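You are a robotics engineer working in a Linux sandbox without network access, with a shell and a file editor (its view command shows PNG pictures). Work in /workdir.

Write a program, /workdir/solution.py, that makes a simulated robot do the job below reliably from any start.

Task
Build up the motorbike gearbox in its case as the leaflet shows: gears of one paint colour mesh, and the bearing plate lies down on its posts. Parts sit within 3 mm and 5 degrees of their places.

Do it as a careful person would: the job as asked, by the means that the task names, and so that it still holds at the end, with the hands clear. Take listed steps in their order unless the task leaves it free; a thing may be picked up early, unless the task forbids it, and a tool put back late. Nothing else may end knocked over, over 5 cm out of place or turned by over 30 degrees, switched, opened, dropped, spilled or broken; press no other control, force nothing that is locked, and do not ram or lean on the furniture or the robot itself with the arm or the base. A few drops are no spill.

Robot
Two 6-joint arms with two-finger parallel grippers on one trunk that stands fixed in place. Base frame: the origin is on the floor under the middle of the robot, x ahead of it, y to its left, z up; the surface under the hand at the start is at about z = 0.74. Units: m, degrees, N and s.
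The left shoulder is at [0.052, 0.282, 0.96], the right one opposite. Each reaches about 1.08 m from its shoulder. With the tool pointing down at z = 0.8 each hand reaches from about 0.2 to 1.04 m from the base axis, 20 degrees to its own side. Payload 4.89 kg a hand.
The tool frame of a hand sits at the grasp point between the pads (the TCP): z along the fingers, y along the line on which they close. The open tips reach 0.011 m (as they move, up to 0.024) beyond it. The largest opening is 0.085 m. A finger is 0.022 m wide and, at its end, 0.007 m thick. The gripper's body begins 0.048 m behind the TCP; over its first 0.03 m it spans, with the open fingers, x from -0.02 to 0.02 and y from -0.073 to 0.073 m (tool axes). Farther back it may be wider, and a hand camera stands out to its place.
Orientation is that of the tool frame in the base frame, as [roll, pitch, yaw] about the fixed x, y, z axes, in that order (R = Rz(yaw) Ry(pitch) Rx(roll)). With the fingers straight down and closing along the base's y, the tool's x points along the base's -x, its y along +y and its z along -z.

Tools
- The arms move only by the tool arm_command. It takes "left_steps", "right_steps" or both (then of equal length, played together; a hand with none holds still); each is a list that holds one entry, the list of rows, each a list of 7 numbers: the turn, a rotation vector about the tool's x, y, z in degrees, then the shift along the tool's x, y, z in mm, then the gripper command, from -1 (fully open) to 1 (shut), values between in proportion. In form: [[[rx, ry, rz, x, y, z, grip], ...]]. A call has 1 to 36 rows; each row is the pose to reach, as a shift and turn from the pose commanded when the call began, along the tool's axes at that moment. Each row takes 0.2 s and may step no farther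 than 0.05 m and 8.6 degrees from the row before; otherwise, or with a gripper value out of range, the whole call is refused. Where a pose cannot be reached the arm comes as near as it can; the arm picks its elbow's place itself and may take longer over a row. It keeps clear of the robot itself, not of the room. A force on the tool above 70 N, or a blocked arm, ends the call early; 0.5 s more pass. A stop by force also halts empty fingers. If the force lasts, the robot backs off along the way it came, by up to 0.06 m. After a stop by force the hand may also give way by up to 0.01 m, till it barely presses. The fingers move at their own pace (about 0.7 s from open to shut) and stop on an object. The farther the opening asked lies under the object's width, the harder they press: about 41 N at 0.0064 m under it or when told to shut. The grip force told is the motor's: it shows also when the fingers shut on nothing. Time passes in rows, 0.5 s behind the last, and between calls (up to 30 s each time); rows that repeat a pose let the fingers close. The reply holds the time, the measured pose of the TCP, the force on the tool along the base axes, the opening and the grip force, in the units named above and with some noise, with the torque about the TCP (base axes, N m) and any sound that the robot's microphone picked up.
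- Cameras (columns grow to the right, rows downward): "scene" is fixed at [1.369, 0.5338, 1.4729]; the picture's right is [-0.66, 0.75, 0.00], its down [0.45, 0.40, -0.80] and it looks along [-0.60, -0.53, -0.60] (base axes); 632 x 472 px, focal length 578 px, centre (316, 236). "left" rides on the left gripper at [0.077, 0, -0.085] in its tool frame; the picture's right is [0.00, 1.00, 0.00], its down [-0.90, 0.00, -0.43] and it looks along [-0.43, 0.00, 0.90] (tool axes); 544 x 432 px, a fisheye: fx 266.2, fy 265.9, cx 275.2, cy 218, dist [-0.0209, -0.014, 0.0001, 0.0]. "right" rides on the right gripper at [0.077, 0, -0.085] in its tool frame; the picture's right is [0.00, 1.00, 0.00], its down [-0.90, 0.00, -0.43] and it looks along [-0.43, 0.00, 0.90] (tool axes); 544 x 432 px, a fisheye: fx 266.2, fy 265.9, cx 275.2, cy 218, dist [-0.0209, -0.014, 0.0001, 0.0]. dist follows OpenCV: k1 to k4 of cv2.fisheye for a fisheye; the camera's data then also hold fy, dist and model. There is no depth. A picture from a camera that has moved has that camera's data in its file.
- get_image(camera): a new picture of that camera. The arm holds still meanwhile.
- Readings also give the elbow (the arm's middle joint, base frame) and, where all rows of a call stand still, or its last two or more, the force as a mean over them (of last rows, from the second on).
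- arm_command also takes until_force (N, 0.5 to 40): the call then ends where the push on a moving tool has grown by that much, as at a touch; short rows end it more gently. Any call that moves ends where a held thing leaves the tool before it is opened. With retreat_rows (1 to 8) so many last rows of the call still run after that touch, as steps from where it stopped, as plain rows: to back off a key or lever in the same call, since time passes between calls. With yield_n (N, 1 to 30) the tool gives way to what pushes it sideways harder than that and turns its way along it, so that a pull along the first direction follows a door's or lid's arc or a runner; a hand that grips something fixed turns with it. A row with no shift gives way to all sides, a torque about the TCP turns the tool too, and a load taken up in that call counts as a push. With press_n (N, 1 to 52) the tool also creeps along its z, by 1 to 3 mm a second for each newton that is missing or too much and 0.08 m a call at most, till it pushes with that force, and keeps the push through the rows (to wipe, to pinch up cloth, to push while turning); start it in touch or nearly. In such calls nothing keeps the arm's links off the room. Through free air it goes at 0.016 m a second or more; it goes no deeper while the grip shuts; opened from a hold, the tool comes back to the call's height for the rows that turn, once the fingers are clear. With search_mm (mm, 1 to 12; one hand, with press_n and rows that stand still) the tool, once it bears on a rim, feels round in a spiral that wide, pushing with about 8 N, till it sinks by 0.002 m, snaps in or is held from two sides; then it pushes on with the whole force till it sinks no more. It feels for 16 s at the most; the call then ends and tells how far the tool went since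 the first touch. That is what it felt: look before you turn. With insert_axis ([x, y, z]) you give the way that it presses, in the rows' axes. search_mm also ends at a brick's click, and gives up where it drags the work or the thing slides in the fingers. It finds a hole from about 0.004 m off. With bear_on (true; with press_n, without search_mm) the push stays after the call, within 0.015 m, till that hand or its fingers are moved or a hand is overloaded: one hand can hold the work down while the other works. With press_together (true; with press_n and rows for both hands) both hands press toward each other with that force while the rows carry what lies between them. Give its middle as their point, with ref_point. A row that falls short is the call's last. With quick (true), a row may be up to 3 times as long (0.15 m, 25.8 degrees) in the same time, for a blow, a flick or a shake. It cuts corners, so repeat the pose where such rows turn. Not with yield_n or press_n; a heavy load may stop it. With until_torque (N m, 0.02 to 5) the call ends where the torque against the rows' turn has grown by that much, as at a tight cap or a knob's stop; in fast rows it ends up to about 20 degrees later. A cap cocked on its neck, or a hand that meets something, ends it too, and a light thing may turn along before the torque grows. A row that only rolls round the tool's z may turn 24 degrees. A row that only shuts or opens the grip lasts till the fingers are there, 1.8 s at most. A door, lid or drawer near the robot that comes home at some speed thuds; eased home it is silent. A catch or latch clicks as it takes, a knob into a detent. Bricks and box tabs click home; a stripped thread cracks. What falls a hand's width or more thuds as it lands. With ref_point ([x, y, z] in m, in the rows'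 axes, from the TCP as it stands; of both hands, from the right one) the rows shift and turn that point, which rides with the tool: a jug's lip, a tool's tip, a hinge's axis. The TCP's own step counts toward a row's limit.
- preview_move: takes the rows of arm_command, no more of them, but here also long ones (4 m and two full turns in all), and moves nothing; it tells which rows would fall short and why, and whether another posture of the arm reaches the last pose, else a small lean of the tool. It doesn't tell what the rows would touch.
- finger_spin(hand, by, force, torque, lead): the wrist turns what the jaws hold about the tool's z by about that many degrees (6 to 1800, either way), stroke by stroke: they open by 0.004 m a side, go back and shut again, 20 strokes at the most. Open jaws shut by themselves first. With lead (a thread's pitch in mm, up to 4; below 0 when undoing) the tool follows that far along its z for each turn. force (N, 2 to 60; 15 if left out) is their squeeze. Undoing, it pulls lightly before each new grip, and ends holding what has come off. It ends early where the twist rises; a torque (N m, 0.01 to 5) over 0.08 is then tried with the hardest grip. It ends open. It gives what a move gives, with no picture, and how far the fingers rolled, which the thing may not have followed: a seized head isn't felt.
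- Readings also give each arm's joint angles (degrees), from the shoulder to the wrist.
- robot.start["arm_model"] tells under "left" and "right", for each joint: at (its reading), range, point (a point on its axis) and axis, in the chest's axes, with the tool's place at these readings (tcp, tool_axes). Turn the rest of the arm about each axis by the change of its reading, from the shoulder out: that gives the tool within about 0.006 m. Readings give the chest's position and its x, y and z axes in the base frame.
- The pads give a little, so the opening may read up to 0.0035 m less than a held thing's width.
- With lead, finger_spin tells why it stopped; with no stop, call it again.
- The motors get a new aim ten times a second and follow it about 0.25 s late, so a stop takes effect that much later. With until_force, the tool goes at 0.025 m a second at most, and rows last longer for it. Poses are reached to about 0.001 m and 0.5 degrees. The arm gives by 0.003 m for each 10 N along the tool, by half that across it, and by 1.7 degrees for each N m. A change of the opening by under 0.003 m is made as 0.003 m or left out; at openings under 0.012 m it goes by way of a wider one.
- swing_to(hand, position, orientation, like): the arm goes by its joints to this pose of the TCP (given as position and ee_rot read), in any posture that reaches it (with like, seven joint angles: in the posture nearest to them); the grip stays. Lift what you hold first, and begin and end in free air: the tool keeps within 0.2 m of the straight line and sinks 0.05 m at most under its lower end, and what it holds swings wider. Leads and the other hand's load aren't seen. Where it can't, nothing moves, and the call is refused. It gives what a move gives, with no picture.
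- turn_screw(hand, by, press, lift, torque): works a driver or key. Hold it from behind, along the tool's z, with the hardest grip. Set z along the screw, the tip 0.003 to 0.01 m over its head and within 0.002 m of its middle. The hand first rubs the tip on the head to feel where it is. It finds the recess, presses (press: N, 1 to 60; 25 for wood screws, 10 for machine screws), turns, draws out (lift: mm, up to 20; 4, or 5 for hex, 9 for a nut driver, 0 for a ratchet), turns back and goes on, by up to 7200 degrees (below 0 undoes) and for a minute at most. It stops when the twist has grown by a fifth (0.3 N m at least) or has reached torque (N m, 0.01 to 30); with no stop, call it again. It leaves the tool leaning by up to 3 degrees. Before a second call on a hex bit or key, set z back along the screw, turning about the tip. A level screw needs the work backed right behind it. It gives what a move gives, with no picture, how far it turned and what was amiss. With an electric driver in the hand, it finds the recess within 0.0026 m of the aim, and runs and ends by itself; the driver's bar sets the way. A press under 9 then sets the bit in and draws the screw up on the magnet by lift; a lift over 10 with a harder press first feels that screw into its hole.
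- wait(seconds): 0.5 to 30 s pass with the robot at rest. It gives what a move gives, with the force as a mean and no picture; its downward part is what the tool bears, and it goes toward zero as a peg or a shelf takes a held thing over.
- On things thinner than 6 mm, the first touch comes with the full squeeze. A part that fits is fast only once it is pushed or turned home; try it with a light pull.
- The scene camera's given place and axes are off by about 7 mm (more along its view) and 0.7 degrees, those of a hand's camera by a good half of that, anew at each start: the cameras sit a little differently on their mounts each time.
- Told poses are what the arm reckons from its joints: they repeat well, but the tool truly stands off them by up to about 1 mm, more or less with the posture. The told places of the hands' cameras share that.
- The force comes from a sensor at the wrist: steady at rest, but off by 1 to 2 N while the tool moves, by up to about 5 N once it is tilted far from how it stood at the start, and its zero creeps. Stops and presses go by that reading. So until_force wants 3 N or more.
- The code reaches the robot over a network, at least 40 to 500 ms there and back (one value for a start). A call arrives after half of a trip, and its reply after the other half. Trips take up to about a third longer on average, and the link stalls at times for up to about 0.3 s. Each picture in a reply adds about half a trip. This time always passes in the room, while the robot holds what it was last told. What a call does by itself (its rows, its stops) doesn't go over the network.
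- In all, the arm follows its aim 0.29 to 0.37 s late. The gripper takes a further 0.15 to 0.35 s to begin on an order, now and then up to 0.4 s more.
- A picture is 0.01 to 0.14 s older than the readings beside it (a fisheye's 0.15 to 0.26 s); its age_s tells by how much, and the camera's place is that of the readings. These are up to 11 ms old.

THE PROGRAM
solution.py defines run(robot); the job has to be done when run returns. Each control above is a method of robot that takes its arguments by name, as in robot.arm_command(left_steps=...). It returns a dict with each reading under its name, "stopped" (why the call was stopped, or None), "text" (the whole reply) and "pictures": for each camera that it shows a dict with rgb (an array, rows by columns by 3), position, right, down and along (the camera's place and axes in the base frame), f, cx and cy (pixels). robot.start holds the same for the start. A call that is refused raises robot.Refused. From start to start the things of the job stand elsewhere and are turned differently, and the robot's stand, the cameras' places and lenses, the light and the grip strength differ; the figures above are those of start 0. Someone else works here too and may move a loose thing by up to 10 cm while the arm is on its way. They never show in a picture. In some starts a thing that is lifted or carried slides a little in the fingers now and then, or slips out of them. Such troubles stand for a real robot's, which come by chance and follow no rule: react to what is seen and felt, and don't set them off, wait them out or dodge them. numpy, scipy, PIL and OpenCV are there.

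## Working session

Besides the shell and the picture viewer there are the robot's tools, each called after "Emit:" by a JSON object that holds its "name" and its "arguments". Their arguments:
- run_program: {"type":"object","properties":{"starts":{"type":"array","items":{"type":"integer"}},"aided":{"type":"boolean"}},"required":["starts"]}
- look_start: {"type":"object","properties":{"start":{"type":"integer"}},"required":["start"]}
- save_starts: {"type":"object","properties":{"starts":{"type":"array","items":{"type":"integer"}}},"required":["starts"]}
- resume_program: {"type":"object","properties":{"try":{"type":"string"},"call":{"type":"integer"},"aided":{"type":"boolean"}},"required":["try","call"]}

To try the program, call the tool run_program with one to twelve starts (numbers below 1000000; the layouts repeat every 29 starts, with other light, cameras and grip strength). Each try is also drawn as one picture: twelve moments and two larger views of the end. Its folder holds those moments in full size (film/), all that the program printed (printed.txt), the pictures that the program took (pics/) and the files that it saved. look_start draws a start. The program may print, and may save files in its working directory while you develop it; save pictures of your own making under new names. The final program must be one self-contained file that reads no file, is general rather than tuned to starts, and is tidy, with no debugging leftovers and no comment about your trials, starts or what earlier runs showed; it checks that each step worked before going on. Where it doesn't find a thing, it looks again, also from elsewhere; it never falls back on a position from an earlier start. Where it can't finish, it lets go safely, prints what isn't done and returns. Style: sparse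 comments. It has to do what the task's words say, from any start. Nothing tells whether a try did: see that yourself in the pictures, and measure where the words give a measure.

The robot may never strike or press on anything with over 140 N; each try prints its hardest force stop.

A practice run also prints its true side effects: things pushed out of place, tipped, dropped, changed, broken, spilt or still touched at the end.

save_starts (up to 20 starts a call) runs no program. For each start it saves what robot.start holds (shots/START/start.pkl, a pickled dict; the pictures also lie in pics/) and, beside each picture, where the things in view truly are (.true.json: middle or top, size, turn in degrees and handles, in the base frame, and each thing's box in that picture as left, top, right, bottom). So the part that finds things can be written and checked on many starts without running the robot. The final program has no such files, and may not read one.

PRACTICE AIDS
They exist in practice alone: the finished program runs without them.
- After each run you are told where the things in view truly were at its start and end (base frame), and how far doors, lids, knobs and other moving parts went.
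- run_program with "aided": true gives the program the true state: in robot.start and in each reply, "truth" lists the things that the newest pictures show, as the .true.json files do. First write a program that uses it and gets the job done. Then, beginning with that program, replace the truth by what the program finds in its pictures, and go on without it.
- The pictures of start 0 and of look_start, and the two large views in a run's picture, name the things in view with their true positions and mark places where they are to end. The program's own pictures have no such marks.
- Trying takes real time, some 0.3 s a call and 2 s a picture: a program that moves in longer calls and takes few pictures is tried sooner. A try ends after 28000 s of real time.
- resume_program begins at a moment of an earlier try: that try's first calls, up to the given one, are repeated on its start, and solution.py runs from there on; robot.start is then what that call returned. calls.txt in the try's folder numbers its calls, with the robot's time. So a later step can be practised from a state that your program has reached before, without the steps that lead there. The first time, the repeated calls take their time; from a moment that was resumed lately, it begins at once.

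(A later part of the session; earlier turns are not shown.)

```bash
cd /workdir && cat src/p4_parts.py
```

```text
def best_views(views, points):
    """The nearest of the pictures that show these points, and not from too low."""
    middle = points.mean(0)
    views = [v for v in views if v.read(points, 'clear').mean() > 0.9 and unit(v.place - middle)[2] > 0.45]
    views.sort(key=lambda v: v.grain(middle))
    return [v for v in views[:5] if v.grain(middle) < 1.5 * views[0].grain(middle)]


def cylinder(radius, low, high):
    return np.vstack([around(12) * radius + z * UP for z in (low, high)])


class Part:
    """A loose part. Its axis points from its foot to its head; hole and seat tell where the foot goes."""
    bite, offsets, push, teeth, paint, least_likeness = 3.5 * MM, (), 12, 0, 'steel', (0.5, 0.3)
    lying = long = tight = False

    def __init__(self, name, hole, seat, width, height):
        self.name, self.hole = name, hole
        self.seat, self.width, self.height = TABLE + seat * MM, width * MM, height * MM
        self.centre, self.axis, self.last_seen = None, UP, None
        self.sure = self.askew = self.let_go = self.stuck = self.fitted = False
        self.mouth, self.hints, self.misleads, self.takers = SHAFT_TOP, [], [], []

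    def sightings(self, chart, case, vacant):
        """(likeness, centre, axis) of all that looks like this part in a vacant place, the best first."""
        found = [self.examine(chart.views, *guess) for guess in self.guesses(chart, case, vacant)]
        found = [(like * ramp(apart(centre, case.middle), 1.0, 0.35), centre, axis) for like, centre, axis in found]
        return sorted((f for f in found if f[0] > 0.25), key=lambda f: -f[0])

    def inspect(self, views):
        """(likeness, centre, axis) from close by."""
        return self.examine(views, self.centre, self.axis)

    def doubts(self, place):
        """How often it could not be taken there."""
        return sum(apart(place, other) < 0.01 for other in self.misleads)

    def axis_in(self, case):
        return UP

    def place_in(self, case):
        """Where its centre belongs."""
        return at_height(case.holes[self.hole], self.seat + self.height / 2)

    def tilt(self, yaw):
        """How far it is tipped toward a yaw."""
        return np.degrees(np.arctan2(self.axis @ heading(yaw), self.axis[2]))

    def rested(self, centre, axis):
        """Its centre and axis once it has come to rest on the bench."""
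        return at_height(centre, TABLE + self.height / 2), UP

    def top(self):
        return self.balls()[:, 2:].sum(1).max()

    def block(self):
        return block(self.centre, self.centre, self.width / 2, self.top())

    def pieces(self):
        """The corners of its convex pieces, its axis upright."""
        return np.array([cylinder(self.width / 2 - 0.5 * MM, -self.height / 2, self.height / 2)])

    def turns(self):
        """Rotation vectors for some of the ways in which it may have fallen."""
        return np.vstack([np.zeros(3), around(8) * np.pi / 4, around(16)[:8] * np.pi / 2])

    def yaws(self, step):
        return np.arange(0, 360, step)

    def pinches(self, leans, offsets, step=10):
        yaw, lean, offset = patch(self.yaws(step), leans, offsets).T
        point = self.centre + (self.bite - self.height / 2) * UP
        return pinch(point + heading(yaw) * offset[:, None], yaw, lean, self.width, 7 * MM * np.clip(lean / 20, -1, 1))

    def grasps(self):
        """Groups of poses in which the pads close on it, the handiest first."""
        yield self.pinches(0, 0)
        for lean in range(0, 55, 5):
            yield self.pinches((lean, -lean), (0, *self.offsets))
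        for short in (3, 6, 8):
            yield self.pinches(np.arange(35, 56, 2.5), -short * MM, 2.5)

    def snatches(self, floor, spread):
        """For taking it however it has fallen: (its width between the pads, poses, how awkward each is)."""
        corners = self.pieces().reshape(-1, 3) @ frame(self.axis)
        length = np.ptp(corners @ self.axis) if self.long else 0.025
        lean, offset, depth = patch(np.arange(-45, 46, 15), np.linspace(-0.2, 0.2, 5), (-3, 0, 3, 10)).T
        for yaw in bearing(self.axis) + np.arange(0, 360, 15):
            points = self.centre + np.outer(offset * length, self.axis if self.long else heading(yaw))
            points[:, 2] = np.clip(points[:, 2] - depth * MM, TABLE + floor + 2 * MM, self.top() - 5 * MM)
            width, crosswise = np.ptp(corners @ heading(yaw + 90)), abs(self.axis @ heading(yaw + 90))
            if width < OPEN - SPREAD:
                yield (width, pinch(points, yaw, lean, width, 9 * MM * np.clip(lean / 20, -1, 1)),
                       abs(lean) / 45 + 5 * abs(offset) + 3 * crosswise + np.interp(depth, (-3, 3, 10), (4, 1, 0)))

    def seatings(self, hold, case):
        """Poses in which it sits in its place, the handiest first."""
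        yaws = case.angle + np.array([0, 180, 10, 190, -10, 170] if abs(hold.upright_lean) < 2 else [])
        return hold.poses(self.place_in(case), yaws, 0)

    def slide(self, view, centre, axis):
        """How far from this centre it shows in the fingers."""
        return np.zeros(3)

    def touches(self):
        """Over which holes the finger tips bear on it once it is fitted, and at which opening."""
        return [(self.hole, 0.0)]


class Ring(Part):
    """A gear or a collar, known by its bore, its colour and how far out that reaches."""

    def __init__(self, name, hole, seat, width, height, paint, painted, teeth):
        super().__init__(name, hole, seat, width, height)
        self.paint, self.painted, self.teeth = paint, painted * MM, teeth

    def guesses(self, chart, case, vacant):
        paint, bench = chart.mean(0.012, self.paint, 'bench')
        terms = [(paint, around(36) * (self.painted - 2 * MM), 1.0), (paint, around(36) * (self.painted + 3 * MM), -0.7),
                 (bench, around(36) * (self.width / 2 + 8 * MM), 0.3)]
        score, turn = chart.sweep(terms)
        return [(place + (self.height / 2 + case.floors(place)[0]) * UP, UP)
                for _, place, _ in chart.peaks(score * vacant, turn, 0.55, 0.012)[:6]]

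    def balls(self):
        rim = around(12) @ frame(self.axis) * (self.width - self.height) / 2
        return np.c_[self.centre + rim, np.full(12, self.height / 2)]

    def snatches(self, floor, spread):
        """Where there is little room, it is taken by its wall, with the corner of one finger in the bore."""
        yield from super().snatches(floor, spread)
        yaw, lean, side = patch(np.arange(0, 360, 10), (-45, -35, 35, 45), (1, -1)).T
        wall, ways = self.width / 2 - BORE + MM, heading(yaw + 90 * side)
        points = self.centre + self.axis * self.height / 2 - 5 * MM * UP + ways * (3.5 * MM + (wall + spread) / 2)
        if self.axis[2] > 0.85:
            yield (wall, pinch(points, yaw, lean, wall, 11 * MM * np.sign(lean)),
                   1 + spread / (3 * MM) + 5 * abs(ways @ self.axis))

    def slide(self, view, centre, axis):
        top = centre + self.height / 2 * UP
        bore = find_hole(view, top, BORE, 8 * MM)
        return np.zeros(3) if bore is None else bore - top

    def touches(self):
        return [(self.hole, 0.018)]

    def by_bore(self, views, top):
        matches, offsets = zip(*(hole_map(v, top, BORE, 5 * MM) for v in views))
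        return top + offsets[0].reshape(-1, 3)[sum(matches).argmax()]

    def by_outline(self, views, top):
        spokes, radii = around(36), self.width / 2 + np.arange(-3, 6, 0.25) * MM
        for _ in range(6):
            rim = top - self.height / 2 * UP + spokes[:, None] * radii[:, None]
            hues = np.array([-np.diff(np.log(v.colour(rim) + 4)[..., 1:])[..., 0] for v in views])
            hues -= np.median(hues[..., -4:], (1, 2), keepdims=True)
            inside = ramp(hues / np.maximum(np.median(hues.max(2), 1), 0.1)[:, None, None], 0.2, 0.6)
            reach = np.maximum.accumulate(inside[..., ::-1], 2).sum(2).mean(0) * 0.25 * MM
            top = top + 2 * np.clip(reach - np.median(reach), -2 * MM, 2 * MM) @ spokes / len(spokes)
        return top

    def examine(self, views, centre, axis):
        top, spokes = centre + self.height / 2 * UP, around(36)
        views = best_views(views, top + spokes * self.width / 2)
        if not views:
            return 0, centre, axis
        top = self.by_bore(views, top) if self.teeth else self.by_outline(views, top)
        bores = [trace_ring(v, top, BORE) for v in views]
        top = np.median([c for c, radius, scatter in bores if abs(radius - BORE) < MM and scatter < 0.3 * MM] or [top], 0)
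        radii = np.arange(8 * MM, self.width / 2 + 8 * MM, 0.25 * MM)
        layers = np.array([v.read(top + spokes[:, None] * radii[:, None], self.paint, 'bench', 'green') for v in views])
        paint, bench, green = layers.mean((0, 2))
        edge = np.argmax(np.append(paint[4:-1] < 0.5 * paint[:8].max(), True)) + 4
        excess = radii[edge] - self.painted
        if self.paint == 'blue' and bench[-1] > 0.9:
            excess = (excess + radii[np.argmax(bench > 0.5)] - self.width / 2) / 2
        likeness = np.exp(-(excess / (1.3 * MM + 0.03 * self.painted)) ** 2) * ramp(bench[-1] + green[-1], 0.15, 0.5)
        likeness *= ramp(paint[max(edge - 12, 2)] - paint[min(edge + 16, len(radii) - 1)], 0.35, 0.65)
        if self.paint == 'yellow' and self.painted < 15 * MM:
            toothless = [ramp(v.read(top + spokes * 14.2 * MM, 'plain').mean(), 0.05, 0.015) for v in views]
            brassy = [max(v.brassy(top + spokes * 9.7 * MM), 0.6 * (v.grain(top) < 0.7 * MM)) for v in views]
            brass = np.mean(np.multiply(toothless, brassy))
            likeness *= 1 - 0.75 * (brass if self.teeth else 1 - brass)
        return likeness, top - self.height / 2 * UP, UP


class Rod(Part):
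    """A shaft, the drum or a dowel: round steps (length, width), known by their outline and shade."""

    def __init__(self, name, hole, seat, steps, width, bite, shade):
        super().__init__(name, hole, seat, width, sum(length for length, _ in steps))
        self.levels = np.cumsum([0] + [length for length, _ in steps]) * MM - self.height / 2
        self.radii, self.shade = np.array([0] + [across / 2 for _, across in steps] + [0]) * MM, shade
        self.bite, self.mouth, self.long = bite * MM, TABLE + HOLE_TOP[hole], len(steps) > 1
        self.least_likeness = (0.36, 0.31) if self.long else (0.46, 0.46)
        if not self.long:
            self.offsets, self.push, self.tight = (6 * MM, -6 * MM), 50, True

    @property
    def lying(self):
        return self.axis[2] < UPRIGHT

    def rested(self, centre, axis):
        if axis[2] > UPRIGHT:
            return super().rested(centre, axis)
        return at_height(centre, TABLE + self.width / 4 + self.radii.max() / 2), heading(bearing(axis))

    def block(self):
        ends = self.line(self.centre, self.axis, -0.45, 0.45)
        return block(ends[0], ends[-1], self.width / 2, self.top())

    def balls(self):
        along = np.linspace(-1, 1, 13) * (self.height / 2 - self.radii[1])
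        radii = np.minimum(self.radii[np.searchsorted(self.levels, along)], self.height / 2 - abs(along))
        return np.c_[self.centre + np.outer(along, self.axis), radii]

    def pieces(self):
        return np.array([cylinder(*step) for step in zip(self.radii[1:], self.levels, self.levels[1:])])

    def grasps(self):
        """A lying one is taken with the hand leaning over its head, so that a quarter turn stands it up."""
        if not self.lying:
            yield from super().grasps()
            return
        head, way, _ = patch([1] if self.long else [1, -1], [1, -1]).T
        points = self.centre + np.outer(head, self.axis) * 7 * MM - UP * min(self.width / 2 - 1.5 * MM, 10 * MM)
        yaw = bearing(np.outer(-head * way, self.axis))
        for lean in (55, 50, 60, 45, 40, 35, 65, 0, 10, 20, 30):
            yield pinch(points, yaw, way * lean, self.width, way * 11 * MM * min(lean / 20, 1))

    def seatings(self, hold, case):
        if not self.long:
            return super().seatings(hold, case)
        turns = sorted(np.arange(0, 360, 15), key=lambda turn: abs(wrap(turn, 180)))
        return hold.poses(self.place_in(case), case.angle + np.array(turns), hold.upright_lean)

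    def guesses(self, chart, case, vacant):
        tip, both, standing, lying = self.radii[1], np.array([-1, 1]), [], []
        vacant = vacant * (ndimage.uniform_filter(chart.mean(0.012, 'plain', 'bench')[1], int(0.06 / chart.step)) > 0.15)
        cuts = ((0.101, 'plain'), (0.101, 'steel')) if self.long else ((0.012, 'steel'), (0.024, 'steel'))
        cut = np.mean([chart.mean(*c)[0] for c in cuts], 0)
        score, turn = chart.sweep([(cut, around(12) * tip / 2, 1), (cut, around(36) * (tip + 5 * MM), -1)])
        score *= 1 + ndimage.maximum_filter(chart.mean(0.006, 'green')[0], int(0.02 / chart.step))
        for _, place, _ in chart.peaks(score * vacant, turn, 0.15, 0.008)[:80]:
            floors = (0.0, 6 * MM) if 'shaft' in self.name else case.floors(place)
            standing += [(place + (self.height / 2 + floor) * UP, UP) for floor in floors]
        steel, = chart.mean(0.015 if self.width > 0.02 else 0.006, 'steel')
        along = np.outer(both, self.height / 2 - np.arange(3, 13) * MM).ravel()
        terms = [(steel, patch(along, both * tip / 2), 1), (steel, patch(along, both * (tip + 4 * MM)), -0.7),
                 (steel, patch(both * (self.height / 2 + 4 * MM), 0), -0.3)]
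        score, turn = chart.sweep(terms, np.arange(0, 180, 5))
        for _, place, angle in chart.peaks(score * vacant, turn, 0.4, 0.012)[:10]:
            centre, axis = self.rested(place, heading(angle))
            lying.append((centre + case.floors(place)[0] * UP, axis))
        guesses = []
        for group, count in ((standing, 8), (lying, 3)):
            guesses += sorted(group, key=lambda g: -self.likeness(chart.views, *g, 2 * MM))[:count]
        return guesses + [(centre, -axis) for centre, axis in guesses if not axis[2] and self.long]

    def inspect(self, views):
        axes = [self.axis, -self.axis][:1 + self.long] if self.lying else [UP]
        found = [self.examine(views, self.centre, axis) for axis in axes]
        if 'shaft' in self.name and not self.lying and found[0][0] < self.least_likeness[0]:
            leaning = [self.examine(views, self.centre, axis) for axis in unit(UP + 0.1 * around(8))]
            found += [(0.85 * likeness, centre, axis) for likeness, centre, axis in leaning]
        return max(found, key=lambda f: f[0])

    def line(self, centre, axis, start, end):
        return centre + np.outer(np.linspace(start, end, 13) * self.height, axis)

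    def likeness(self, views, centre, axis, play=0.0):
        views = best_views(views, self.line(centre, axis, -0.5, 0.5))
        if not views:
            return 0
        shifts, found = np.unique(patch([-play, 0, play], [-play, 0, play]), axis=0), []
        ends = centre + np.outer([1] if axis[2] else [1, -1], axis) * (self.height / 2 - 7 * MM * (1 - axis[2]))
        beside = np.outer([1, -1], np.cross(axis, UP)) * 11 * MM
        for view in views:
            rim, out = self.outline(view, centre, axis)
            strength = edge_strength(view, rim, out, shifts).max()
            if not self.long:
                bench, green = np.mean(view.read(rim + 4 * MM * out, 'bench', 'green'), 1)
                strength *= ramp(bench + green, 0.15, 0.6) * (1 + 0.7 * green)
            steel = view.read(ends[:, None] + around(8) * 2.5 * MM, 'steel').mean(1)
            steel *= 1 - view.read(ends[:, None] + beside, 'steel').mean(1) * (1 - axis[2])
            light, bare = view.read(self.line(centre, axis, -0.3, 0.3), 'light', 'bench')
            if self.width < 0.02 and not axis[2]:
                strength *= ramp(bare.mean(), 0.55, 0.25)
            found.append((strength, steel.min(), np.median(light) - 0.4 * (1 - axis[2])))
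        strength, steel, shade = np.median(found, 0)
        return strength * ramp(steel, 0.15, 0.6) * np.interp(shade, self.shade, (0, 1, 1, 0))

    def outline(self, view, centre, axis):
        """Points of the outline as this camera sees it, and the way out at each."""
        sight = centre - view.place
        side = unit(np.cross(axis, sight) + 1e-9)
        away, arc, rows = np.cross(side, axis), heading(np.linspace(20, 160, 7))[:, :2], []
        for k, level in enumerate(self.levels):
            radius, end = self.radii[k:k + 2].max(), np.sign(self.radii[k] - self.radii[k + 1]) * axis
            if abs(self.radii[k] - self.radii[k + 1]) > 2 * MM:
                far = away * -np.sign((sight + level * axis) @ end)
                rows += [(level * axis + radius * out, np.cross(axis, out), out + end) for out in arc @ (side, far)]
            if k:
                back = min(self.radii[k] / (sight @ away), 0.7)
                flanks = [way * np.sqrt(1 - back ** 2) * side - back * away for way in (1, -1)]
                count = int(np.sqrt((level - self.levels[k - 1]) / MM)) + 2
                rows += [(t * axis + self.radii[k] * out, axis, out)
                         for t in np.linspace(self.levels[k - 1], level, count)[1:-1] for out in flanks]
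        points, along, out = np.array(rows).swapaxes(0, 1)
        normal = unit(np.cross(along, points + sight))
        return centre + points, normal * np.sign((normal * out).sum(1, keepdims=True))

    def align(self, views, centre, axis, ways, reach, swivel):
        """Shifts it along two ways, and swivels it between them, till its outline lies on the pictures' edges."""
        grid = patch(np.linspace(-1, 1, 9), np.linspace(-1, 1, 9))[:, :2] @ ways
        for scale in (1, 0.35, 0.12):
            trials = []
            for angle in np.unique(np.linspace(-1, 1, 7) * swivel * scale):
                trial, shifts = Rotation.from_rotvec(np.cross(*ways) * angle, degrees=True).apply(axis), grid * reach * scale
                edge = np.mean([edge_strength(v, *self.outline(v, centre, trial), shifts) for v in views], 0)
                trials.append((edge.max(), centre + shifts[edge.argmax()], trial))
            strength, centre, axis = max(trials, key=lambda t: t[0])
        return strength, centre, axis

    def examine(self, views, centre, axis):
        views = best_views(views, self.line(centre, axis, -0.5, 0.5))
        if views:
            _, centre, axis = self.align(views, centre, axis, heading([0, 90]), 4 * MM, 0 if axis[2] else 8)
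        return self.likeness(views, centre, axis), centre, axis


def edge_strength(view, points, out, shifts):
    """For each shift of an outline, how much the colours on its two sides differ (0 to 1)."""
    insets = np.array([0.6, 1.6])[:, None, None, None] * max(view.grain(points[0]), 0.8 * MM)
    points = points + shifts[:, None]
    inner, outer = np.log(view.colour(np.array([points - insets * out, points + insets * out])) + 12)
    clear = view.read(points[len(shifts) // 2], 'clear')
    return (np.tanh(np.linalg.norm(inner - outer, axis=-1) / 0.6) * clear).mean(0).sum(1) / (clear.sum() + 0.1)


class Plate(Part):
    """The bearing plate; its axis runs along the row of its holes."""
    bite, offsets, push, long = 2.5 * MM, (0.02, -0.02, 0.04, -0.04), 20, True

    def place_in(self, case):
        return at_height(case.middle, self.seat + self.height / 2)

    def axis_in(self, case):
        return heading(case.angle)

    def tilt(self, yaw):
        return wrap(super().tilt(yaw) - 90, 180)

    def rested(self, centre, axis):
        return at_height(centre, TABLE + self.height / 2), heading(bearing(axis))

    def block(self):
        ends = self.holes(self.centre, self.axis)
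        return block(ends[0], ends[-1], 0.022, self.top())

    def balls(self):
        grid = patch(0, (-0.015, 0, 0.015), np.linspace(-0.091, 0.091, 16)) @ frame(self.axis)
        return np.c_[self.centre + grid, np.full(len(grid), self.height / 2)]

    def pieces(self):
        return np.array([patch((-0.005, 0.005), (-0.02, 0.02), (z, z + 0.048)) for z in np.arange(-2, 2) * 0.048])

    def turns(self):
        return Rotation.from_euler('yz', patch(90, np.arange(0, 180, 10))[:, :2], degrees=True).as_rotvec()

    def yaws(self, step):
        return bearing(self.axis) + np.array([0, 180])

    def seatings(self, hold, case):
        yaws = [hold.pose[3] + case.angle - hold.angle] if abs(hold.upright_lean) < 2 else []
        return hold.poses(self.place_in(case), yaws, 0)

    def slide(self, view, centre, axis):
        holes = self.holes(centre, axis)
        found = [find_hole(view, hole, radius, 8 * MM) for hole, radius in zip(holes, HOLE_RADIUS)]
        return np.median([f - hole for f, hole in zip(found, holes) if f is not None] or [np.zeros(3)], 0)

    def touches(self):
        return [(0, 0.018), (4, 0.018)]

    def holes(self, centre, axis):
        return centre + np.outer(HOLE_ROW, axis) + self.height / 2 * UP

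    def guesses(self, chart, case, vacant):
        plain, bench = chart.mean(0.012, 'plain', 'bench')
        along, across = np.linspace(-0.09, 0.09, 30), np.linspace(-0.015, 0.015, 6)
        terms = [(plain, patch(along, [-0.016, 0.016]), 0.3), (bench, patch(along, [-0.026, 0.026]), 0.3),
                 (plain, patch([-0.093, 0.093], across), 0.2), (bench, patch([-0.101, 0.101], across), 0.2)]
        score, turn = chart.sweep(terms, np.arange(0, 180, 3))
        peaks = chart.peaks(score * vacant, turn, 0.6, 0.05)[:3]
        return [(place + self.height / 2 * UP, way * heading(angle)) for _, place, angle in peaks for way in (1, -1)]

    def examine(self, views, centre, axis, reach=6 * MM):
        rows, places = [], []
        for row, hole, radius in zip(HOLE_ROW, self.holes(centre, axis), HOLE_RADIUS):
            found = [find_hole(v, hole, radius, reach) for v in best_views(views, hole + around(8) * radius)]
            found = [f for f in found if f is not None]
            if found:
                rows.append(row)
                places.append(np.median(found, 0))
        if len(rows) < 3:
            return 0, centre, axis
        axis = unit(np.polyfit(rows, places, 1)[0] * (1, 1, 0))
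        middles = np.array(places) - np.outer(rows, axis)
        scatter = apart(middles, middles.mean(0)).max()
        return len(rows) / 5 * ramp(scatter, 3 * MM, MM), at_height(middles.mean(0), centre[2]), axis


def parts_in_order():
    """The parts in the leaflet's order, with their sizes in mm."""
    shaft = [(20, 11), (3, 19), (58, 13.4), (17, 11)]
    parts = [Rod('input shaft', 2, 12, shaft, 13.4, 52, (-1.25, -1.0, 0.2, 0.4)),
             Rod('output shaft', 3, 12, shaft, 13.4, 52, (-4, -3, -1.2, -0.95))]
    pairs = [('white', 'plain', (3, 59, 28.3, 33), (2, 28, 13.0, 15)),
             ('yellow', 'yellow', (3, 54, 20.5, 30), (2, 34, 12.5, 18)),
             ('red', 'red', (3, 49, 17.5, 27), (2, 39, 13.7, 21)),
             ('blue', 'blue', (2, 45.5, 16.9, 25), (3, 42, 15.3, 23))]
    for level, (colour, paint, *gears) in enumerate(pairs):
        for hole, width, painted, teeth in gears:
            name = f'{colour} {"input" if hole == 2 else "output"} gear'
            parts.append(Ring(name, hole, 36.5 + 12 * level, width, 12, paint, painted, teeth))
    parts += [Ring('thrust collar', hole, 84.3, 24, 10, 'yellow', 11.8, 0) for hole in (2, 3)]
    parts += [Rod('case dowel', hole, 84, [(26, 10)], 10, 16, (-4, -3, -0.85, -0.6)) for hole in (0, 4)]
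    parts += [Rod('selector drum', 1, 12, [(22, 11), (60, 29.5), (16, 11)], 29.5, 68, (-1.8, -1.4, 0.1, 0.4))]
    return parts + [Plate('bearing plate', None, 96, 40, 10)]
```

```bash
cd /workdir && cat src/p3_chart.py rep.py; cat t34.py
```

```text
class Chart:
    """A grid on the bench, onto which several pictures are laid at chosen heights."""

    def __init__(self, views, low, high, step):
        self.views, self.step, self.known = views, step, {}
        x, y = np.meshgrid(*(np.arange(low[k], high[k], step) for k in (0, 1)), indexing='ij')
        self.points = np.float32(np.stack([x, y, np.full_like(x, TABLE)], -1))

    def stack(self, height, *layers):
        """For 'clear' and each layer, its values by picture and cell."""
        seen = np.array([view.read(self.points + height * UP, 'clear', *layers) for view in self.views])
        seen[:, 1:] *= seen[:, :1]
        return seen.swapaxes(0, 1)

    def mean(self, height, *layers):
        if (height, layers) not in self.known:
            points = self.points + height * UP
            sums = np.zeros((len(layers) + 1, *points.shape[:2]))
            for view in self.views:
                clear, *values = view.read(points, 'clear', *layers)
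                weight = clear / ((points - view.place) ** 2).sum(-1) ** 2
                sums += [weight] + [weight * value for value in values]
            self.known[height, layers] = sums[1:] / (sums[0] + 0.3)
        return self.known[height, layers]

    def sweep(self, terms, angles=(0,)):
        """Best score of a turning pattern, and its turn. terms: (map, points of the pattern, weight)."""
        reach = int(max(apart(points, (0, 0)).max() for _, points, _ in terms) / self.step) + 2
        best, turn = np.full(self.points.shape[:2], -9.0), np.zeros(self.points.shape[:2])
        for angle in angles:
            score = 0
            for values, points, weight in terms:
                cells = np.int32(np.round(turned(points, angle)[:, :2] / self.step)) + reach
                kernel = np.zeros((2 * reach + 1,) * 2, np.float32)
                np.add.at(kernel, tuple(cells.T), weight / len(points))
                score = score + cv2.filter2D(np.float32(values), -1, kernel, borderType=cv2.BORDER_CONSTANT)
            turn[score > best] = angle
            best = np.maximum(best, score)
        return best, turn

    def peaks(self, score, turn, least, spacing):
        """(score, place, turn) of the local bests, the best first."""
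        size = int(spacing / self.step) * 2 + 1
        cells = map(tuple, np.argwhere((score > least) & (score == ndimage.maximum_filter(score, size))))
        return sorted(((score[c], np.float64(self.points[c]), turn[c]) for c in cells), key=lambda p: -p[0])


def patch(xs, ys, zs=0.0):
    return np.stack(np.meshgrid(xs, ys, zs), -1).reshape(-1, 3)


def turned(points, angle):
    return points @ np.array([heading(angle), heading(angle + 90), UP])


def climb(score, start, steps):
    """The nearest best of a score, sought in steps of about this size."""
    simplex = np.vstack([np.zeros(len(steps)), np.eye(len(steps))])
    found = minimize(lambda x: -score(start + x * steps), simplex[0], method='Nelder-Mead',
                     options={'initial_simplex': simplex, 'xatol': 0.03, 'fatol': 1e-3})
    return start + found.x * steps, -found.fun


def leaflet_fit(views, stand, inset):
    """How well the edges of a leaflet's stand (x, y, facing) show as paper against the bench."""
    t, edges = np.linspace(0.05, 0.95, 12)[:, None], []
    for side in heading([90, -90]):
        end = LEAFLET_HALF * side
        edges += [(end + t * LEAFLET_TOP, side), (end + t * LEAFLET_HEEL, side), (end * t, heading(0)),
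                  (end * t + LEAFLET_TOP, unit(LEAFLET_TOP)), (end * t + LEAFLET_HEEL, heading(180))]
    inner, outer = (turned(np.vstack([p + way * inset * out for p, out in edges]), stand[2]) + at_height(stand, TABLE)
                    for way in (-1, 1))
    shown = sum(np.prod(v.read(inner, 'paper', 'clear') + v.read(outer, 'bench', 'clear'), 0) for v in views)
    return np.sqrt(shown + 0.1).mean() - np.sqrt(0.1)


def find_leaflets(views, work):
    """The leaflets on their stands, which face the work."""
    chart = Chart(views, (0.1, -1.15), (1.4, 1.15), 0.01)
    across, depth, terms = np.arange(-0.2, 0.201, 0.01), np.arange(-0.18, 0, 0.01), []
    for height in (0.0, 0.08, 0.16, 0.24):
        clear, bench, paper = chart.stack(height, 'bench', 'paper')
        free, x = bench.max(0), height * LEAFLET_TOP[0] / LEAFLET_TOP[2]
        solid = paper.sum(0) / (clear.sum(0) + 0.2) - free
        if height:
            terms += [(solid, patch([x], across), 0.25), (free, patch([x + 0.02], across), 0.1)]
        else:
            terms += [(solid, patch(depth, [-0.2, 0.2]), 0.5), (solid, patch([-0.185, -0.01], across), 0.5),
                      (free, patch(depth, [-0.225, 0.225]), 0.5), (free, patch([-0.21, 0.015], across), 0.5)]
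    stands = []
    for _, place, facing in chart.peaks(*chart.sweep(terms, np.arange(-180, 180, 3)), 1.45, 0.12):
        stand = np.array([*place[:2], facing])
        if (work - place) @ heading(facing) < LEAFLET_HEEL[0] / 2:
            stand += (*turned(LEAFLET_HEEL, facing)[:2], 180)
        if all(apart(stand, other) > 0.38 for other in stands):
            for inset in (0.012, 0.003):
                stand, fit = climb(lambda s: leaflet_fit(views, s, inset), stand, np.array([1, 1, 200]) * inset)
            if fit > 0.3:
                stands.append(stand)
    return stands


def hole_map(view, centre, radius, reach, step=0.5 * MM):
    """How much each place within reach looks like a dark hole in a level face, and the places' offsets."""
    cells, rim = int(reach / step), int((radius + 2 * MM) / step)
    line = np.arange(-cells - rim, cells + rim + 1) * step
    offsets = patch(line, line).reshape(len(line), len(line), 3)
    distance = apart(offsets[cells:-cells, cells:-cells], (0, 0))
    pattern, mask = np.float32(np.clip((distance - radius) / MM, -1, 1)), np.float32(distance < radius + 2 * MM)
    match = cv2.matchTemplate(view.read(centre + offsets, 'grey'), pattern, cv2.TM_CCOEFF_NORMED, mask=mask)
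    offsets = offsets[rim:-rim, rim:-rim]
    return np.clip(np.nan_to_num(match), 0, 1) * view.read(centre + offsets, 'clear'), offsets


def trace_ring(view, centre, radius, face=1, band=1.6 * MM):
    """Follows the round edge of a level face that lies outside (1) or inside (-1) it: centre, radius, scatter."""
    spokes, t = around(48), np.arange(-band, band * 1.01, band / 16)
    basis, weight = np.c_[spokes[:, :2], np.ones(48)], np.ones(48)
    for _ in range(3):
        points = centre + spokes[:, None] * (radius + face * t)[:, None]
        colour, clear = view.colour(points), view.read(points, 'clear').min(1) + 1e-3
        unlike = np.linalg.norm(colour - np.median(colour[:, -5:], (0, 1)), axis=-1)
        fall = -ndimage.gaussian_filter1d(unlike, 3, order=1, mode='nearest')
        fall = np.maximum(fall - 0.5 * fall.max(1, keepdims=True), 0) + 1e-9
        edge = face * (fall * t).sum(1) / fall.sum(1)
        for _ in range(5):
            fit = np.linalg.lstsq(basis * (weight * clear)[:, None], edge * weight * clear, rcond=None)[0]
            miss = edge - basis @ fit
            weight = 1 / np.hypot(1, miss / (0.15 * MM))
        centre, radius = centre + (fit[0], fit[1], 0), radius + fit[2]
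    return centre, radius, np.median(abs(miss)) + (clear.mean() < 0.6)


def find_hole(view, centre, radius, reach):
    match, offsets = hole_map(view, centre, radius, reach)
    best = np.unravel_index(match.argmax(), match.shape)
    if match[best] > 0.7:
        centre, found, scatter = trace_ring(view, centre + offsets[best], radius)
        if scatter < 0.22 * MM and abs(found - radius) < 1.2 * MM:
            return centre
    return None


class Case:
    """The case, by its five holes: post, drum's bearing, input bearing, output bearing, post."""

    def __init__(self, middle, angle):
        self.middle, self.angle = at_height(middle, TABLE), angle
        self.holes = self.place(np.c_[HOLE_ROW, np.zeros(5), HOLE_TOP])

    def place(self, points):
        return self.middle + turned(np.array(points), self.angle)

    def local(self, points):
        return turned(points - self.middle, -self.angle)

    def holds(self, points):
        return (abs(self.local(points)[..., :2] - (0.004, 0)) < (0.104, 0.052)).all(-1)

    def floors(self, point):
        """The heights over the bench at which something may stand there."""
        beyond = (abs(self.local(point)[:2] - (0.004, 0)) - (0.112, 0.066)).max()
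        return [12 * MM] if self.holds(point) else [6 * MM] * int(beyond < 0.004) + [0.0] * int(beyond > -0.002)

    def blocks(self):
        blocks = [block(hole, hole, radius * MM, hole[2]) for hole, radius in zip(self.holes, (10, 17, 17, 17, 10))]
        for half, top in (((0.101, 0.049, 0), 0.026), ((0.11, 0.064, 0), 0.006)):
            corners = self.place(np.sign(heading([45, 135, 225, 315])) * half + (0.004, 0, 0))
            blocks += [block(corners[k - 1], corners[k], 2 * MM, TABLE + top) for k in range(4)]
        return blocks

    def match(self, view, reach):
        """How well the holes show together in a picture, and how far from where they should."""
        maps = [hole_map(view, hole, radius, reach) for hole, radius in zip(self.holes, HOLE_RADIUS)]
        match = sum(cv2.blur(ndimage.maximum_filter(m, 9), (5, 5)) ** 2 for m, _ in maps)
        best = np.unravel_index(match.argmax(), match.shape)
        return match[best], maps[0][1][best]


def find_case(views):
    chart = Chart(views, (0.25, -0.7), (1.2, 0.7), 0.004)
    green, grey, free = *chart.mean(0.006, 'green'), *chart.mean(0.02, 'plain'), chart.stack(0, 'bench')[1].max(0)
    along, across = np.arange(-0.096, 0.097, 0.004), np.arange(-0.04, 0.041, 0.004)
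    terms = [(green, patch(along, [-0.057, -0.053, 0.053, 0.057]), 1.0), (grey, patch(along[1:-1], across), 0.5),
             (free, np.r_[patch(along, [-0.068, 0.068]), patch([-0.108, 0.108], across)], 0.5),
             (free, np.r_[patch(along, [-0.052, 0.052]), patch([-0.092, 0.092], across)], -0.5)]
    found = []
    for _, place, angle in chart.peaks(*chart.sweep(terms, np.arange(0, 180, 2)), 0.8, 0.1)[:2]:
        for case in (Case(place, angle), Case(place, angle + 180)):
            matches, shifts = zip(*sorted((case.match(view, 0.028) for view in views), key=lambda m: -m[0])[:3])
            found.append((np.mean(matches), Case(place + np.median(shifts, 0), case.angle)))
    match, case = max(found, key=lambda f: f[0], default=(0, None))
    return case if match > 2.6 else None


def calibrate(views, case, mount):
    """Finds one camera's mount together with the case, from the holes as that camera shows them."""
    state, count = np.r_[mount, case.middle[:2] / MM, case.angle, 0], 0
    leeway = np.array([4, 4, 4, 0.5, 0.5, 0.5, 1e4, 1e4, 1e4, 0.5])

    def holes(state):
        for view in views:
            view.remount(state[:6])
        return Case(state[6:8] * MM, state[8]).holes + state[9] * MM * UP

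    def misses(state):
        where = holes(state)
        off = [(view.pixel(where[k]) - pixel) / 0.3 for view, k, pixel in seen]
        return np.concatenate(off + [state / leeway])

    for reach in (0.025, 0.004):
        where, seen = holes(state), []
        for view in views:
            match, shift = Case(state[6:8] * MM, state[8]).match(view, reach)
            for k in range(5 if match > 1.8 else 0):
                centre = find_hole(view, where[k] + shift, HOLE_RADIUS[k], 0.003)
                if centre is not None and unit(view.place - centre)[2] > 0.7:
                    seen.append((view, k, view.pixel(centre)))
        fit = least_squares(misses, state, loss='soft_l1')
        state, count = fit.x, int((abs(fit.fun[:-10]) < 3).sum()) // 2
    holes(state)
    return state[:6], Case(state[6:8] * MM, state[8]), count
"""replay of a no-tail run from its pics/: Replay(dir).job() -> job after measure_case, views"""
from dev import *
import json
class Replay:
    Refused=KeyError
    def __init__(s,d):
        s.d=glob.glob('/workdir/runs/'+d)[-1]
        s.files=sorted([(int(f.split('/')[-1].split('_')[0]),f.split('_')[-1][:-4],f) for f in glob.glob(s.d+'/pics/*.png')])
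        s.start=dict(start(0));s.start['pictures']={h:s.load(f) for n,h,f in s.files if n==0};s.r={k:v for k,v in s.start.items() if k!='pictures'};s.k=3;s.w=0;s.n=0
    def load(s,f):
        p=json.load(open(f[:-4]+'.json'));p['rgb']=np.ascontiguousarray(cv2.imread(f)[...,::-1]);return p
    def arm_command(s,**k):
        h=[h for h in HANDS if h+'_steps' in k][0];row=np.array(k[h+'_steps'][0]);Q=Rotation.from_euler('xyz',s.r[h+'_ee_rot'],degrees=True)
        s.r[h+'_position']=s.r[h+'_position']+Q.apply(row[-1,3:6])*1e-3;s.r[h+'_ee_rot']=(Q*Rotation.from_rotvec(row[-1,:3],degrees=True)).as_euler('xyz',degrees=True)
        s.r[h+'_finger_gap']=max(.0425*(1-row[-1,6]),s.w);return dict(s.r,stopped=None)
    def get_image(s,camera):
        s.n,h,f=s.files[s.k];s.k+=1;assert h==camera,(s.n,h);return dict(pictures={h:s.load(f)})
    def job(s):
        s.j=j=Job(s);V=j.survey();j.measure_case(V);return j,sum(V.values(),[])
    def views(s,a,b):
        out=[]
        for n,h,f in s.files:
            if a<=n<=b:
                H=s.j.hands[HANDS.index(h)];v=View(s.load(f),H.tint).remount(H.mount).mask_leaflets(s.j.leaflets);v.n,v.hand=n,H;out.append(v)
        return out
    def pairs(s,a,b):
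        P=[(v,min((r[2] for r in s.j.round),key=lambda e:np.linalg.norm(e.place-v.place)+np.linalg.norm(e.axes-v.axes))) for v in s.views(a,b)]
        return [(v,e) for v,e in P if np.linalg.norm(e.place-v.place)<.006]
    def aims(s,a,b):
        for n,h,f in s.files:
            if a<=n<=b:
                p=json.load(open(f[:-4]+'.json'));R=np.array([p[k] for k in('right','down','along')]).T;t=p['position']+R@[0,.0328,.1096];z=R@[0,-.43,.9]
                print('%d%s'%(n,h[0]),np.int32((t+z*(.75-t[2])/z[2])[:2]*1e3),int((t[2]-.74)*1e3),end='; ')
        print()
    def quick(s):
        d=pickle.load(open('/tmp/cal/'+s.d.split('/')[-1]+'.pkl','rb'));s.j=j=Job(s);j.leaflets=d['leaf'];s.n=d['n'];V=[]
        for h,(m,t,c,a) in zip(j.hands,d['hands']):
            h.mount,h.tint,h.case=m,t,Case(c,a);F=[f for n,k,f in s.files if k==h.name and n<=s.n]
            if s.full: V+=[View(s.load(f),None if k<6 else t).remount(m) for k,f in enumerate(F)]
        j.case=h.case;j.fixed=j.case.blocks();j.round=[(0,0,v) for v in V];s.truth=truth(int(s.d.split('start')[1])%29);return j,V
    full=True
RUNS=[f.split('/')[-1][:-4] for f in sorted(glob.glob('/tmp/cal/*.pkl'))]
from rep import *
r=Replay('046_start77777');j,V=r.job();j.take_stock(V);p=j.parts[10]
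T=[]
for a,b,c in ((389,389,(.832,.042)),(398,401,(.831,.044)),(513,513,(.836,.053)),(522,524,(.837,.052))):
    W=r.views(a,b);p.centre=np.array([*c,.745]);p.axis=UP
    x=p.inspect(W);print(a,x,[trace_ring(v,x[1]+.005*UP,BORE) for v in W]);T+=[crop(v,p.centre,.07,marks=x[1]+.005*UP+around(24)*.012) for v in W]
T+=[crop(v,p.centre,.08) for v in r.views(383,387)+r.views(411,415)+r.views(533,538)+r.views(596,600)]
cv2.imwrite('v/a.png',np.vstack([np.hstack(T[k:k+6]) for k in (0,6,12)]))
```

```bash
cd /workdir && cat src/p1_view.py; cat dev.py; ls /tmp/cal | wc -l; df -h /workdir | tail -1
```

```text
"""Builds up the motorbike gearbox in its case, in the order of the leaflet."""
import heapq
import itertools

import cv2
import numpy as np
from scipy import ndimage
from scipy.optimize import least_squares, minimize
from scipy.spatial.transform import Rotation

MM = 1e-3
UP = np.array([0.0, 0.0, 1.0])
HANDS = ('left', 'right')
TABLE = 0.74

# The gripper.
OPEN, SPREAD, TIPS, PALM = 0.085, 0.012, 0.0243, 0.0455
CAMERA = np.array([0.077, 0.0, -0.085])

# The case, its parts and the leaflet's stand.
HOLE_ROW = np.array([-84.0, -52.0, -6.0, 35.0, 84.0]) * MM
HOLE_TOP = np.array([96.0, 31.5, 31.5, 31.5, 96.0]) * MM
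HOLE_RADIUS = np.array([5.0, 6.0, 6.0, 6.0, 5.0]) * MM
BORE, RUN_UP, UPRIGHT = 7 * MM, 8 * MM, 0.97
DRUM, PLATE = 14, 15
SHAFT_TOP, OVER = TABLE + 0.11, TABLE + 0.152
LEAFLET_HALF, LEAFLET_TOP, LEAFLET_HEEL = 0.21, np.array([-0.15, 0.0, 0.264]), np.array([-0.195, 0.0, 0.0])

# Where a hand looks over the bench from (x, y, yaw, lean), and where it feels for a hole (mm off its aim).
SURVEY = ((0.38, 0.22, 0, 0), (0.62, 0.08, 0, 0), (0.84, 0.14, 0, 10), (0.8, 0.36, -150, 0), (0.55, 0.45, -90, 0))
TRIES = ((0, 0), (0, 0), (2, 0), (-2, 0), (0, 1.5), (0, -1.5), (4, 0), (-4, 0), (6, 0), (-6, 0),
         *itertools.product((1, -1, 3, -3, 5, -5), (1, -1)))


def unit(v):
    return v / np.linalg.norm(v, axis=-1, keepdims=True)


def heading(angle):
    """Level unit vectors at these angles (degrees)."""
    a = np.radians(angle)
    return np.stack([np.cos(a), np.sin(a), np.zeros_like(a)], -1)


def bearing(v):
    return np.degrees(np.arctan2(v[..., 1], v[..., 0]))


def wrap(angle, period=360.0):
    return (angle + period / 2) % period - period / 2


def at_height(p, z):
    return np.array([p[0], p[1], z])


def apart(p, q):
    """Level distance."""
    d = np.asarray(p)[..., :2] - np.asarray(q)[..., :2]
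    return np.hypot(d[..., 0], d[..., 1])


def ramp(x, low, high):
    return np.clip((x - low) / (high - low), 0, 1)


def around(n):
    return heading(np.arange(n) * 360.0 / n)


def frame(axis):
    """Three directions as rows: the last is the axis, the middle one is level."""
    side = heading(bearing(axis) + 90)
    return np.array([np.cross(side, axis), side, axis])


class View:
    """A picture with its camera, and its colours measured against those of the bench."""

    def __init__(self, picture, tint=None):
        self.picture = picture
        self.fisheye = picture.get('model') == 'fisheye'
        self.focal = np.array([picture['f'], picture.get('fy', picture['f'])])
        self.middle = np.array([picture['cx'], picture['cy']])
        u, _, v = np.linalg.svd(np.array([picture[k] for k in ('right', 'down', 'along')]).T)
        self.told_axes, self.told_place = u @ v, np.array(picture['position'], float)
        self.remount(np.zeros(6))

        rgb = np.asarray(picture['rgb'], np.float32)
        clear = self.free_of_fingers(rgb.shape[:2])
        log = np.log(cv2.GaussianBlur(rgb, (0, 0), 0.7) + 4)
        red, blue, light = log[..., 0] - log[..., 1], log[..., 2] - log[..., 1], log.mean(2)
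        lit = (clear > 0) & (light > np.percentile(light, 90) - 0.8)
        self.tint, level = self.bench_colour(red[lit], blue[lit], light[lit], tint)
        red, blue, light = red - self.tint[0] + 0.14, blue - self.tint[1] - 0.26, light - level
        bench = ramp(np.hypot((red - 0.135) / 0.075, (blue + 0.255) / 0.135), 1.35, 0.85) * ramp(light, -1.25, -0.9)
        plain = ramp(np.hypot(red / 0.09, (blue + 0.01) / 0.13), 1.4, 0.8)
        steel = np.maximum(ramp(blue - red, -0.28, -0.13), ramp(light, -0.65, -1.1)) * ramp(blue - red, 0.7, 0.3)
        shares = dict(zip('rgb', cv2.split(rgb / 255)), clear=clear, bench=bench, plain=plain,
                      paper=plain * ramp(light, -0.9, -0.4),
                      steel=steel * np.maximum(ramp(red, -0.1, -0.04), ramp(red + blue, -0.16, -0.06)),
                      green=ramp(red, -0.06, -0.16) * ramp(blue, 0.12, 0.02),
                      yellow=ramp(blue - 0.16 * ramp(light, 0.1, 0.5), -0.42, -0.62) * ramp(abs(red - 0.2), 0.25, 0.15),
                      red=ramp(red, 0.3, 0.7) * ramp(blue, -0.4, -0.2),
                      blue=ramp(blue - red, 0.3, 0.7))
        self.layers = {'light': light, 'grey': rgb.mean(2)}
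        self.layers.update((name, np.uint8(255 * share + 0.5)) for name, share in shares.items())

    @staticmethod
    def bench_colour(red, blue, light, tint):
        """The bench is the warmest of the colours that fill much of the picture."""
        if tint is None:
            count, rs, bs = np.histogram2d(red, blue, (60, 60), ((-0.2, 0.4), (-0.8, 0.4)))
            count = ndimage.gaussian_filter(count, 1.5)
            peaks = np.argwhere((count == ndimage.maximum_filter(count, 7)) & (count > 0.15 * count.max()))
            tint = max(((rs[i], bs[j]) for i, j in peaks), key=lambda t: t[0] - t[1])
        level = np.median(light)
        for _ in range(2):
            near = (abs(red - tint[0]) < 0.06) & (abs(blue - tint[1]) < 0.11)
            if near.sum() > 2000:
                tint, level = (np.median(red[near]), np.median(blue[near])), np.median(light[near])
        return (float(tint[0]), float(tint[1])), float(level)

    def free_of_fingers(self, shape):
        mask = np.ones(shape, np.float32)
        if self.fisheye:
            mask[:] = 0
            cv2.circle(mask, (shape[1] // 2, shape[0] // 2), 262, 1.0, -1)
            half = np.array([(0, 432), (-272, 432), (-272, 330), (-205, 305), (-155, 298), (-118, 244),
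                             (-74, 244), (-68, 290), (-76, 345), (-60, 356), (0, 356)])
            for side in (1, -1):
                cv2.fillPoly(mask, [np.int32(half * (side, 1) + (shape[1] // 2, 0))], 0.0)
        return mask

    def remount(self, mount):
        """mount: the camera's shift (mm) and turn (degrees) from where it is told to be."""
        self.place = self.told_place + self.told_axes @ mount[:3] * MM
        self.axes = self.told_axes @ Rotation.from_rotvec(mount[3:], degrees=True).as_matrix()
        return self

    def bend(self, angle):
        k, a = self.picture['dist'], angle * angle
        return 1 + a * (k[0] + a * (k[1] + a * (k[2] + a * k[3])))

    def pixel(self, points):
        q = (np.asarray(points) - self.place) @ self.axes
        if self.fisheye:
            r = np.hypot(q[..., 0], q[..., 1]) + 1e-12
            angle = np.minimum(np.arctan2(r, q[..., 2]), 1.5)
            scale = angle * self.bend(angle) / r
        else:
            scale = 1 / np.maximum(q[..., 2], 1e-3)
        return q[..., :2] * scale[..., None] * self.focal + self.middle

    def ray(self, pixels):
        q = (np.asarray(pixels, float) - self.middle) / self.focal
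        r = np.hypot(q[..., 0], q[..., 1]) + 1e-12
        angle = np.arctan(r)
        if self.fisheye:
            for _ in range(8):
                angle = r / self.bend(angle)
        d = np.concatenate([q * (np.sin(angle) / r)[..., None], np.cos(angle)[..., None]], -1)
        return d @ self.axes.T

    def onto(self, pixels, z):
        d = self.ray(pixels)
        return self.place + d * ((z - self.place[2]) / d[..., 2])[..., None]

    def read(self, points, *layers):
        """The named layers where these points show; zero outside the picture."""
        uv = self.pixel(points).astype(np.float32)
        shape, count = uv.shape[:-1], uv.size // 2
        uv = np.resize(uv, (count // 1000 + 1, 1000, 2))
        values = [cv2.remap(np.asarray(layer, np.float32), uv, None, cv2.INTER_LINEAR).ravel()[:count].reshape(shape)
                  / (255 if layer.dtype == np.uint8 else 1) for layer in map(self.layers.get, layers)]
        return values[0] if len(values) == 1 else values

    def colour(self, points):
        return 255 * np.stack(self.read(points, 'r', 'g', 'b'), -1)

    def brassy(self, points):
        """Whether a yellow is that of brass (1) or that of paint (0)."""
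        log = np.log(self.colour(points).mean(0) + 4)
        red, blue = log[::2] - log[1] - self.tint
        return ramp(red / max(-blue, 0.1), 0.06, 0.1)

    def grain(self, point):
        """The width of a pixel at a point."""
        return np.linalg.norm(point - self.place) / self.focal[0]

    def mask_leaflets(self, stands):
        ends = LEAFLET_HALF * heading([90, 90, -90, -90, 90])
        for stand in stands:
            for depth in (LEAFLET_TOP, LEAFLET_HEEL):
                corners = turned(ends + np.outer([0, 1, 1, 0, 0], depth), stand[2]) + at_height(stand, TABLE)
                rim = np.linspace(corners[:-1], corners[1:], 30, axis=1).reshape(-1, 3)
                cv2.fillPoly(self.layers['clear'], [np.int32(self.pixel(rim))], 0)
        return self
import glob,time,sys
for f in sorted(glob.glob('/workdir/src/p*.py')): exec(compile(open(f).read(),f,'exec'))
from data import *
from truth import *
from mont import mont
np.set_printoptions(precision=3,suppress=True,linewidth=200)
def views(s): return [View(p) for n,p in survey(s) if n!='scene']
def bgr(v): return np.ascontiguousarray(v.picture['rgb'][:,:,::-1])
def orthomap(V,low=(.2,-.95),high=(1.25,.95),step=.002,h=0):
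    ch=Chart(V,low,high,step);I=[]
    for v in V:
        v.r,v.g,v.b=np.moveaxis(v.picture['rgb'],-1,0)
    c,b,g,r,be=ch.stack(h,'b','g','r','bench')
    w=c*(be+.02)**3; I=np.stack([(x*w).sum(0)/((w*c).sum(0)+1e-12) for x in(b,g,r)],-1).clip(0,255).astype(np.uint8)
    return I,lambda p:np.int32(np.round((np.asarray(p)[...,:2]-low)/step)[...,::-1])
def handviews(s):
    L=survey(s); return {h:[View(p) for n,p in L if n==h] for h in HANDS}
def scene(s):
    M,c,B=pickle.load(open('/workdir/sv.pkl','rb'))[s];H=handviews(s)
    return [v.remount(M[h]) for h in HANDS for v in H[h]],Case(*c),B
class Fake:
    def __init__(s): s.start=start(0)
def hands():
    r=Fake();R=dict(r.start);return [Hand(r,n,R) for n in HANDS]
NAME={'first':'white','second':'yellow','third':'red','fourth':'blue'}
def myname(n): w=n.split(); return ' '.join([NAME.get(w[0],w[0])]+w[1:])
def short(n): return ''.join(w[:2] for w in n.split())
def crop(v,p,size,n=200,marks=()):
    u=v.pixel(p);k=size*266/np.linalg.norm(v.place-p)/n
    I=cv2.warpAffine(bgr(v),np.array([[k,0,u[0]-n/2*k],[0,k,u[1]-n/2*k]]),(n,n),flags=cv2.INTER_CUBIC|cv2.WARP_INVERSE_MAP);I=np.uint8(255*(I/255.)**.75)
    for m in marks:
        q=np.round((v.pixel(m)-u)/k+n/2).astype(int)
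        if q.min()>=0 and q.max()<n: I[q[1],q[0]]=(0,255,0)
    return I
CAL={int(f.split('start')[1].split('/')[0]):f for f in sorted(glob.glob('/workdir/runs/016_*/log.pkl')+glob.glob('/workdir/cal/*start*/log.pkl'))}
def job(s):
    d=pickle.load(open(CAL[s],'rb'));j=Job(Fake());j.case=Case(*d['case']);j.leaflets=d['leaf'];j.fixed=j.case.blocks()
    V=[]
    for h in j.hands:
        h.case=j.case;h.mount=d['mount'][h.name];P=[p for n,p in d['views'] if n==h.name];W=[View(p) for p in P[:6]];h.tint=np.median([v.tint for v in W],0)
        V+=[v.remount(h.mount) for v in W+[View(p,h.tint) for p in P[6:]]]
    return j,V
class Run:
    def __init__(s,name):
        s.d=d=pickle.load(open(glob.glob('/workdir/runs/'+name+'/log.pkl')[0],'rb'));s.pics={p[0]:p for p in d['pics']};s.case=Case(*d['cases']['right']);n=int(open(glob.glob('/workdir/runs/'+name+'/dbg.txt')[0]).read().split()[0]);s.n0=sum(p[0]<=n for p in d['pics'])
    def view(s,n):
        _,h,p,t=s.pics[n];v=View(dict(p,rgb=cv2.imdecode(p['rgb'],1)),s.d['tint'][h]).remount(s.d['mount'][h]).mask_leaflets(s.d['leaf']);v.truth=t;v.hand=h;v.n=n;return v
    def before(s,n,k=1): return [s.view(m) for m in [m for m in s.pics if m<=n][-k:]]
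    def job(s):
        j=Job(Fake());d=s.d;j.case=s.case;j.leaflets=d['leaf'];j.fixed=j.case.blocks();V=[]
        for h in j.hands:
            h.case=Case(*d['cases'][h.name]);h.mount=d['mount'][h.name];h.tint=d['tint'][h.name]
            P=[d['start']['pictures'][h.name]]+[dict(p[2],rgb=cv2.imdecode(p[2]['rgb'],1)) for p in d['pics'][:s.n0] if p[1]==h.name]
            V+=[View(p,None if k<6 else h.tint).remount(h.mount) for k,p in enumerate(P)]
        return j,V
def layout(n):
    G=sorted(f for f in glob.glob('/workdir/runs/*_start*/dbg.txt') if int(f.split('start')[1].split('/')[0])%29==n)
    if n in CAL: d=pickle.load(open(CAL[n],'rb'));return Case(*d['case']),pickle.load(open('/workdir/v/stock%d.pkl'%n,'rb'))[0]
    SV=pickle.load(open('/workdir/sv.pkl','rb'))
    if n in SV: return Case(*SV[n][1]),SV[n][2]
    B,C=pickle.load(open('/workdir/lay.pkl','rb'))[n];near=n in (0,2,3,5,6,7,10,11,12,16,18,20,21,22,23,25,27,28)
    c=Case(C[0][0],wrap(C[0][1]-90,180)+(90 if near else -90));b=min(B,key=lambda b:apart(b[0],c.place((0,.2,0))))
    b=np.r_[b[0],b[1]] if apart(b[0],c.place((0,.2,0)))<.12 else np.r_[c.place((0,.2,0))[:2],c.angle-90]
    return c,[b,np.r_[c.place((-.586,.192,0))[:2],c.angle-90],np.r_[c.place((.733,-.017,0))[:2],c.angle+90]]
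42
/dev/vda        252G   15G   67G  18% /
```

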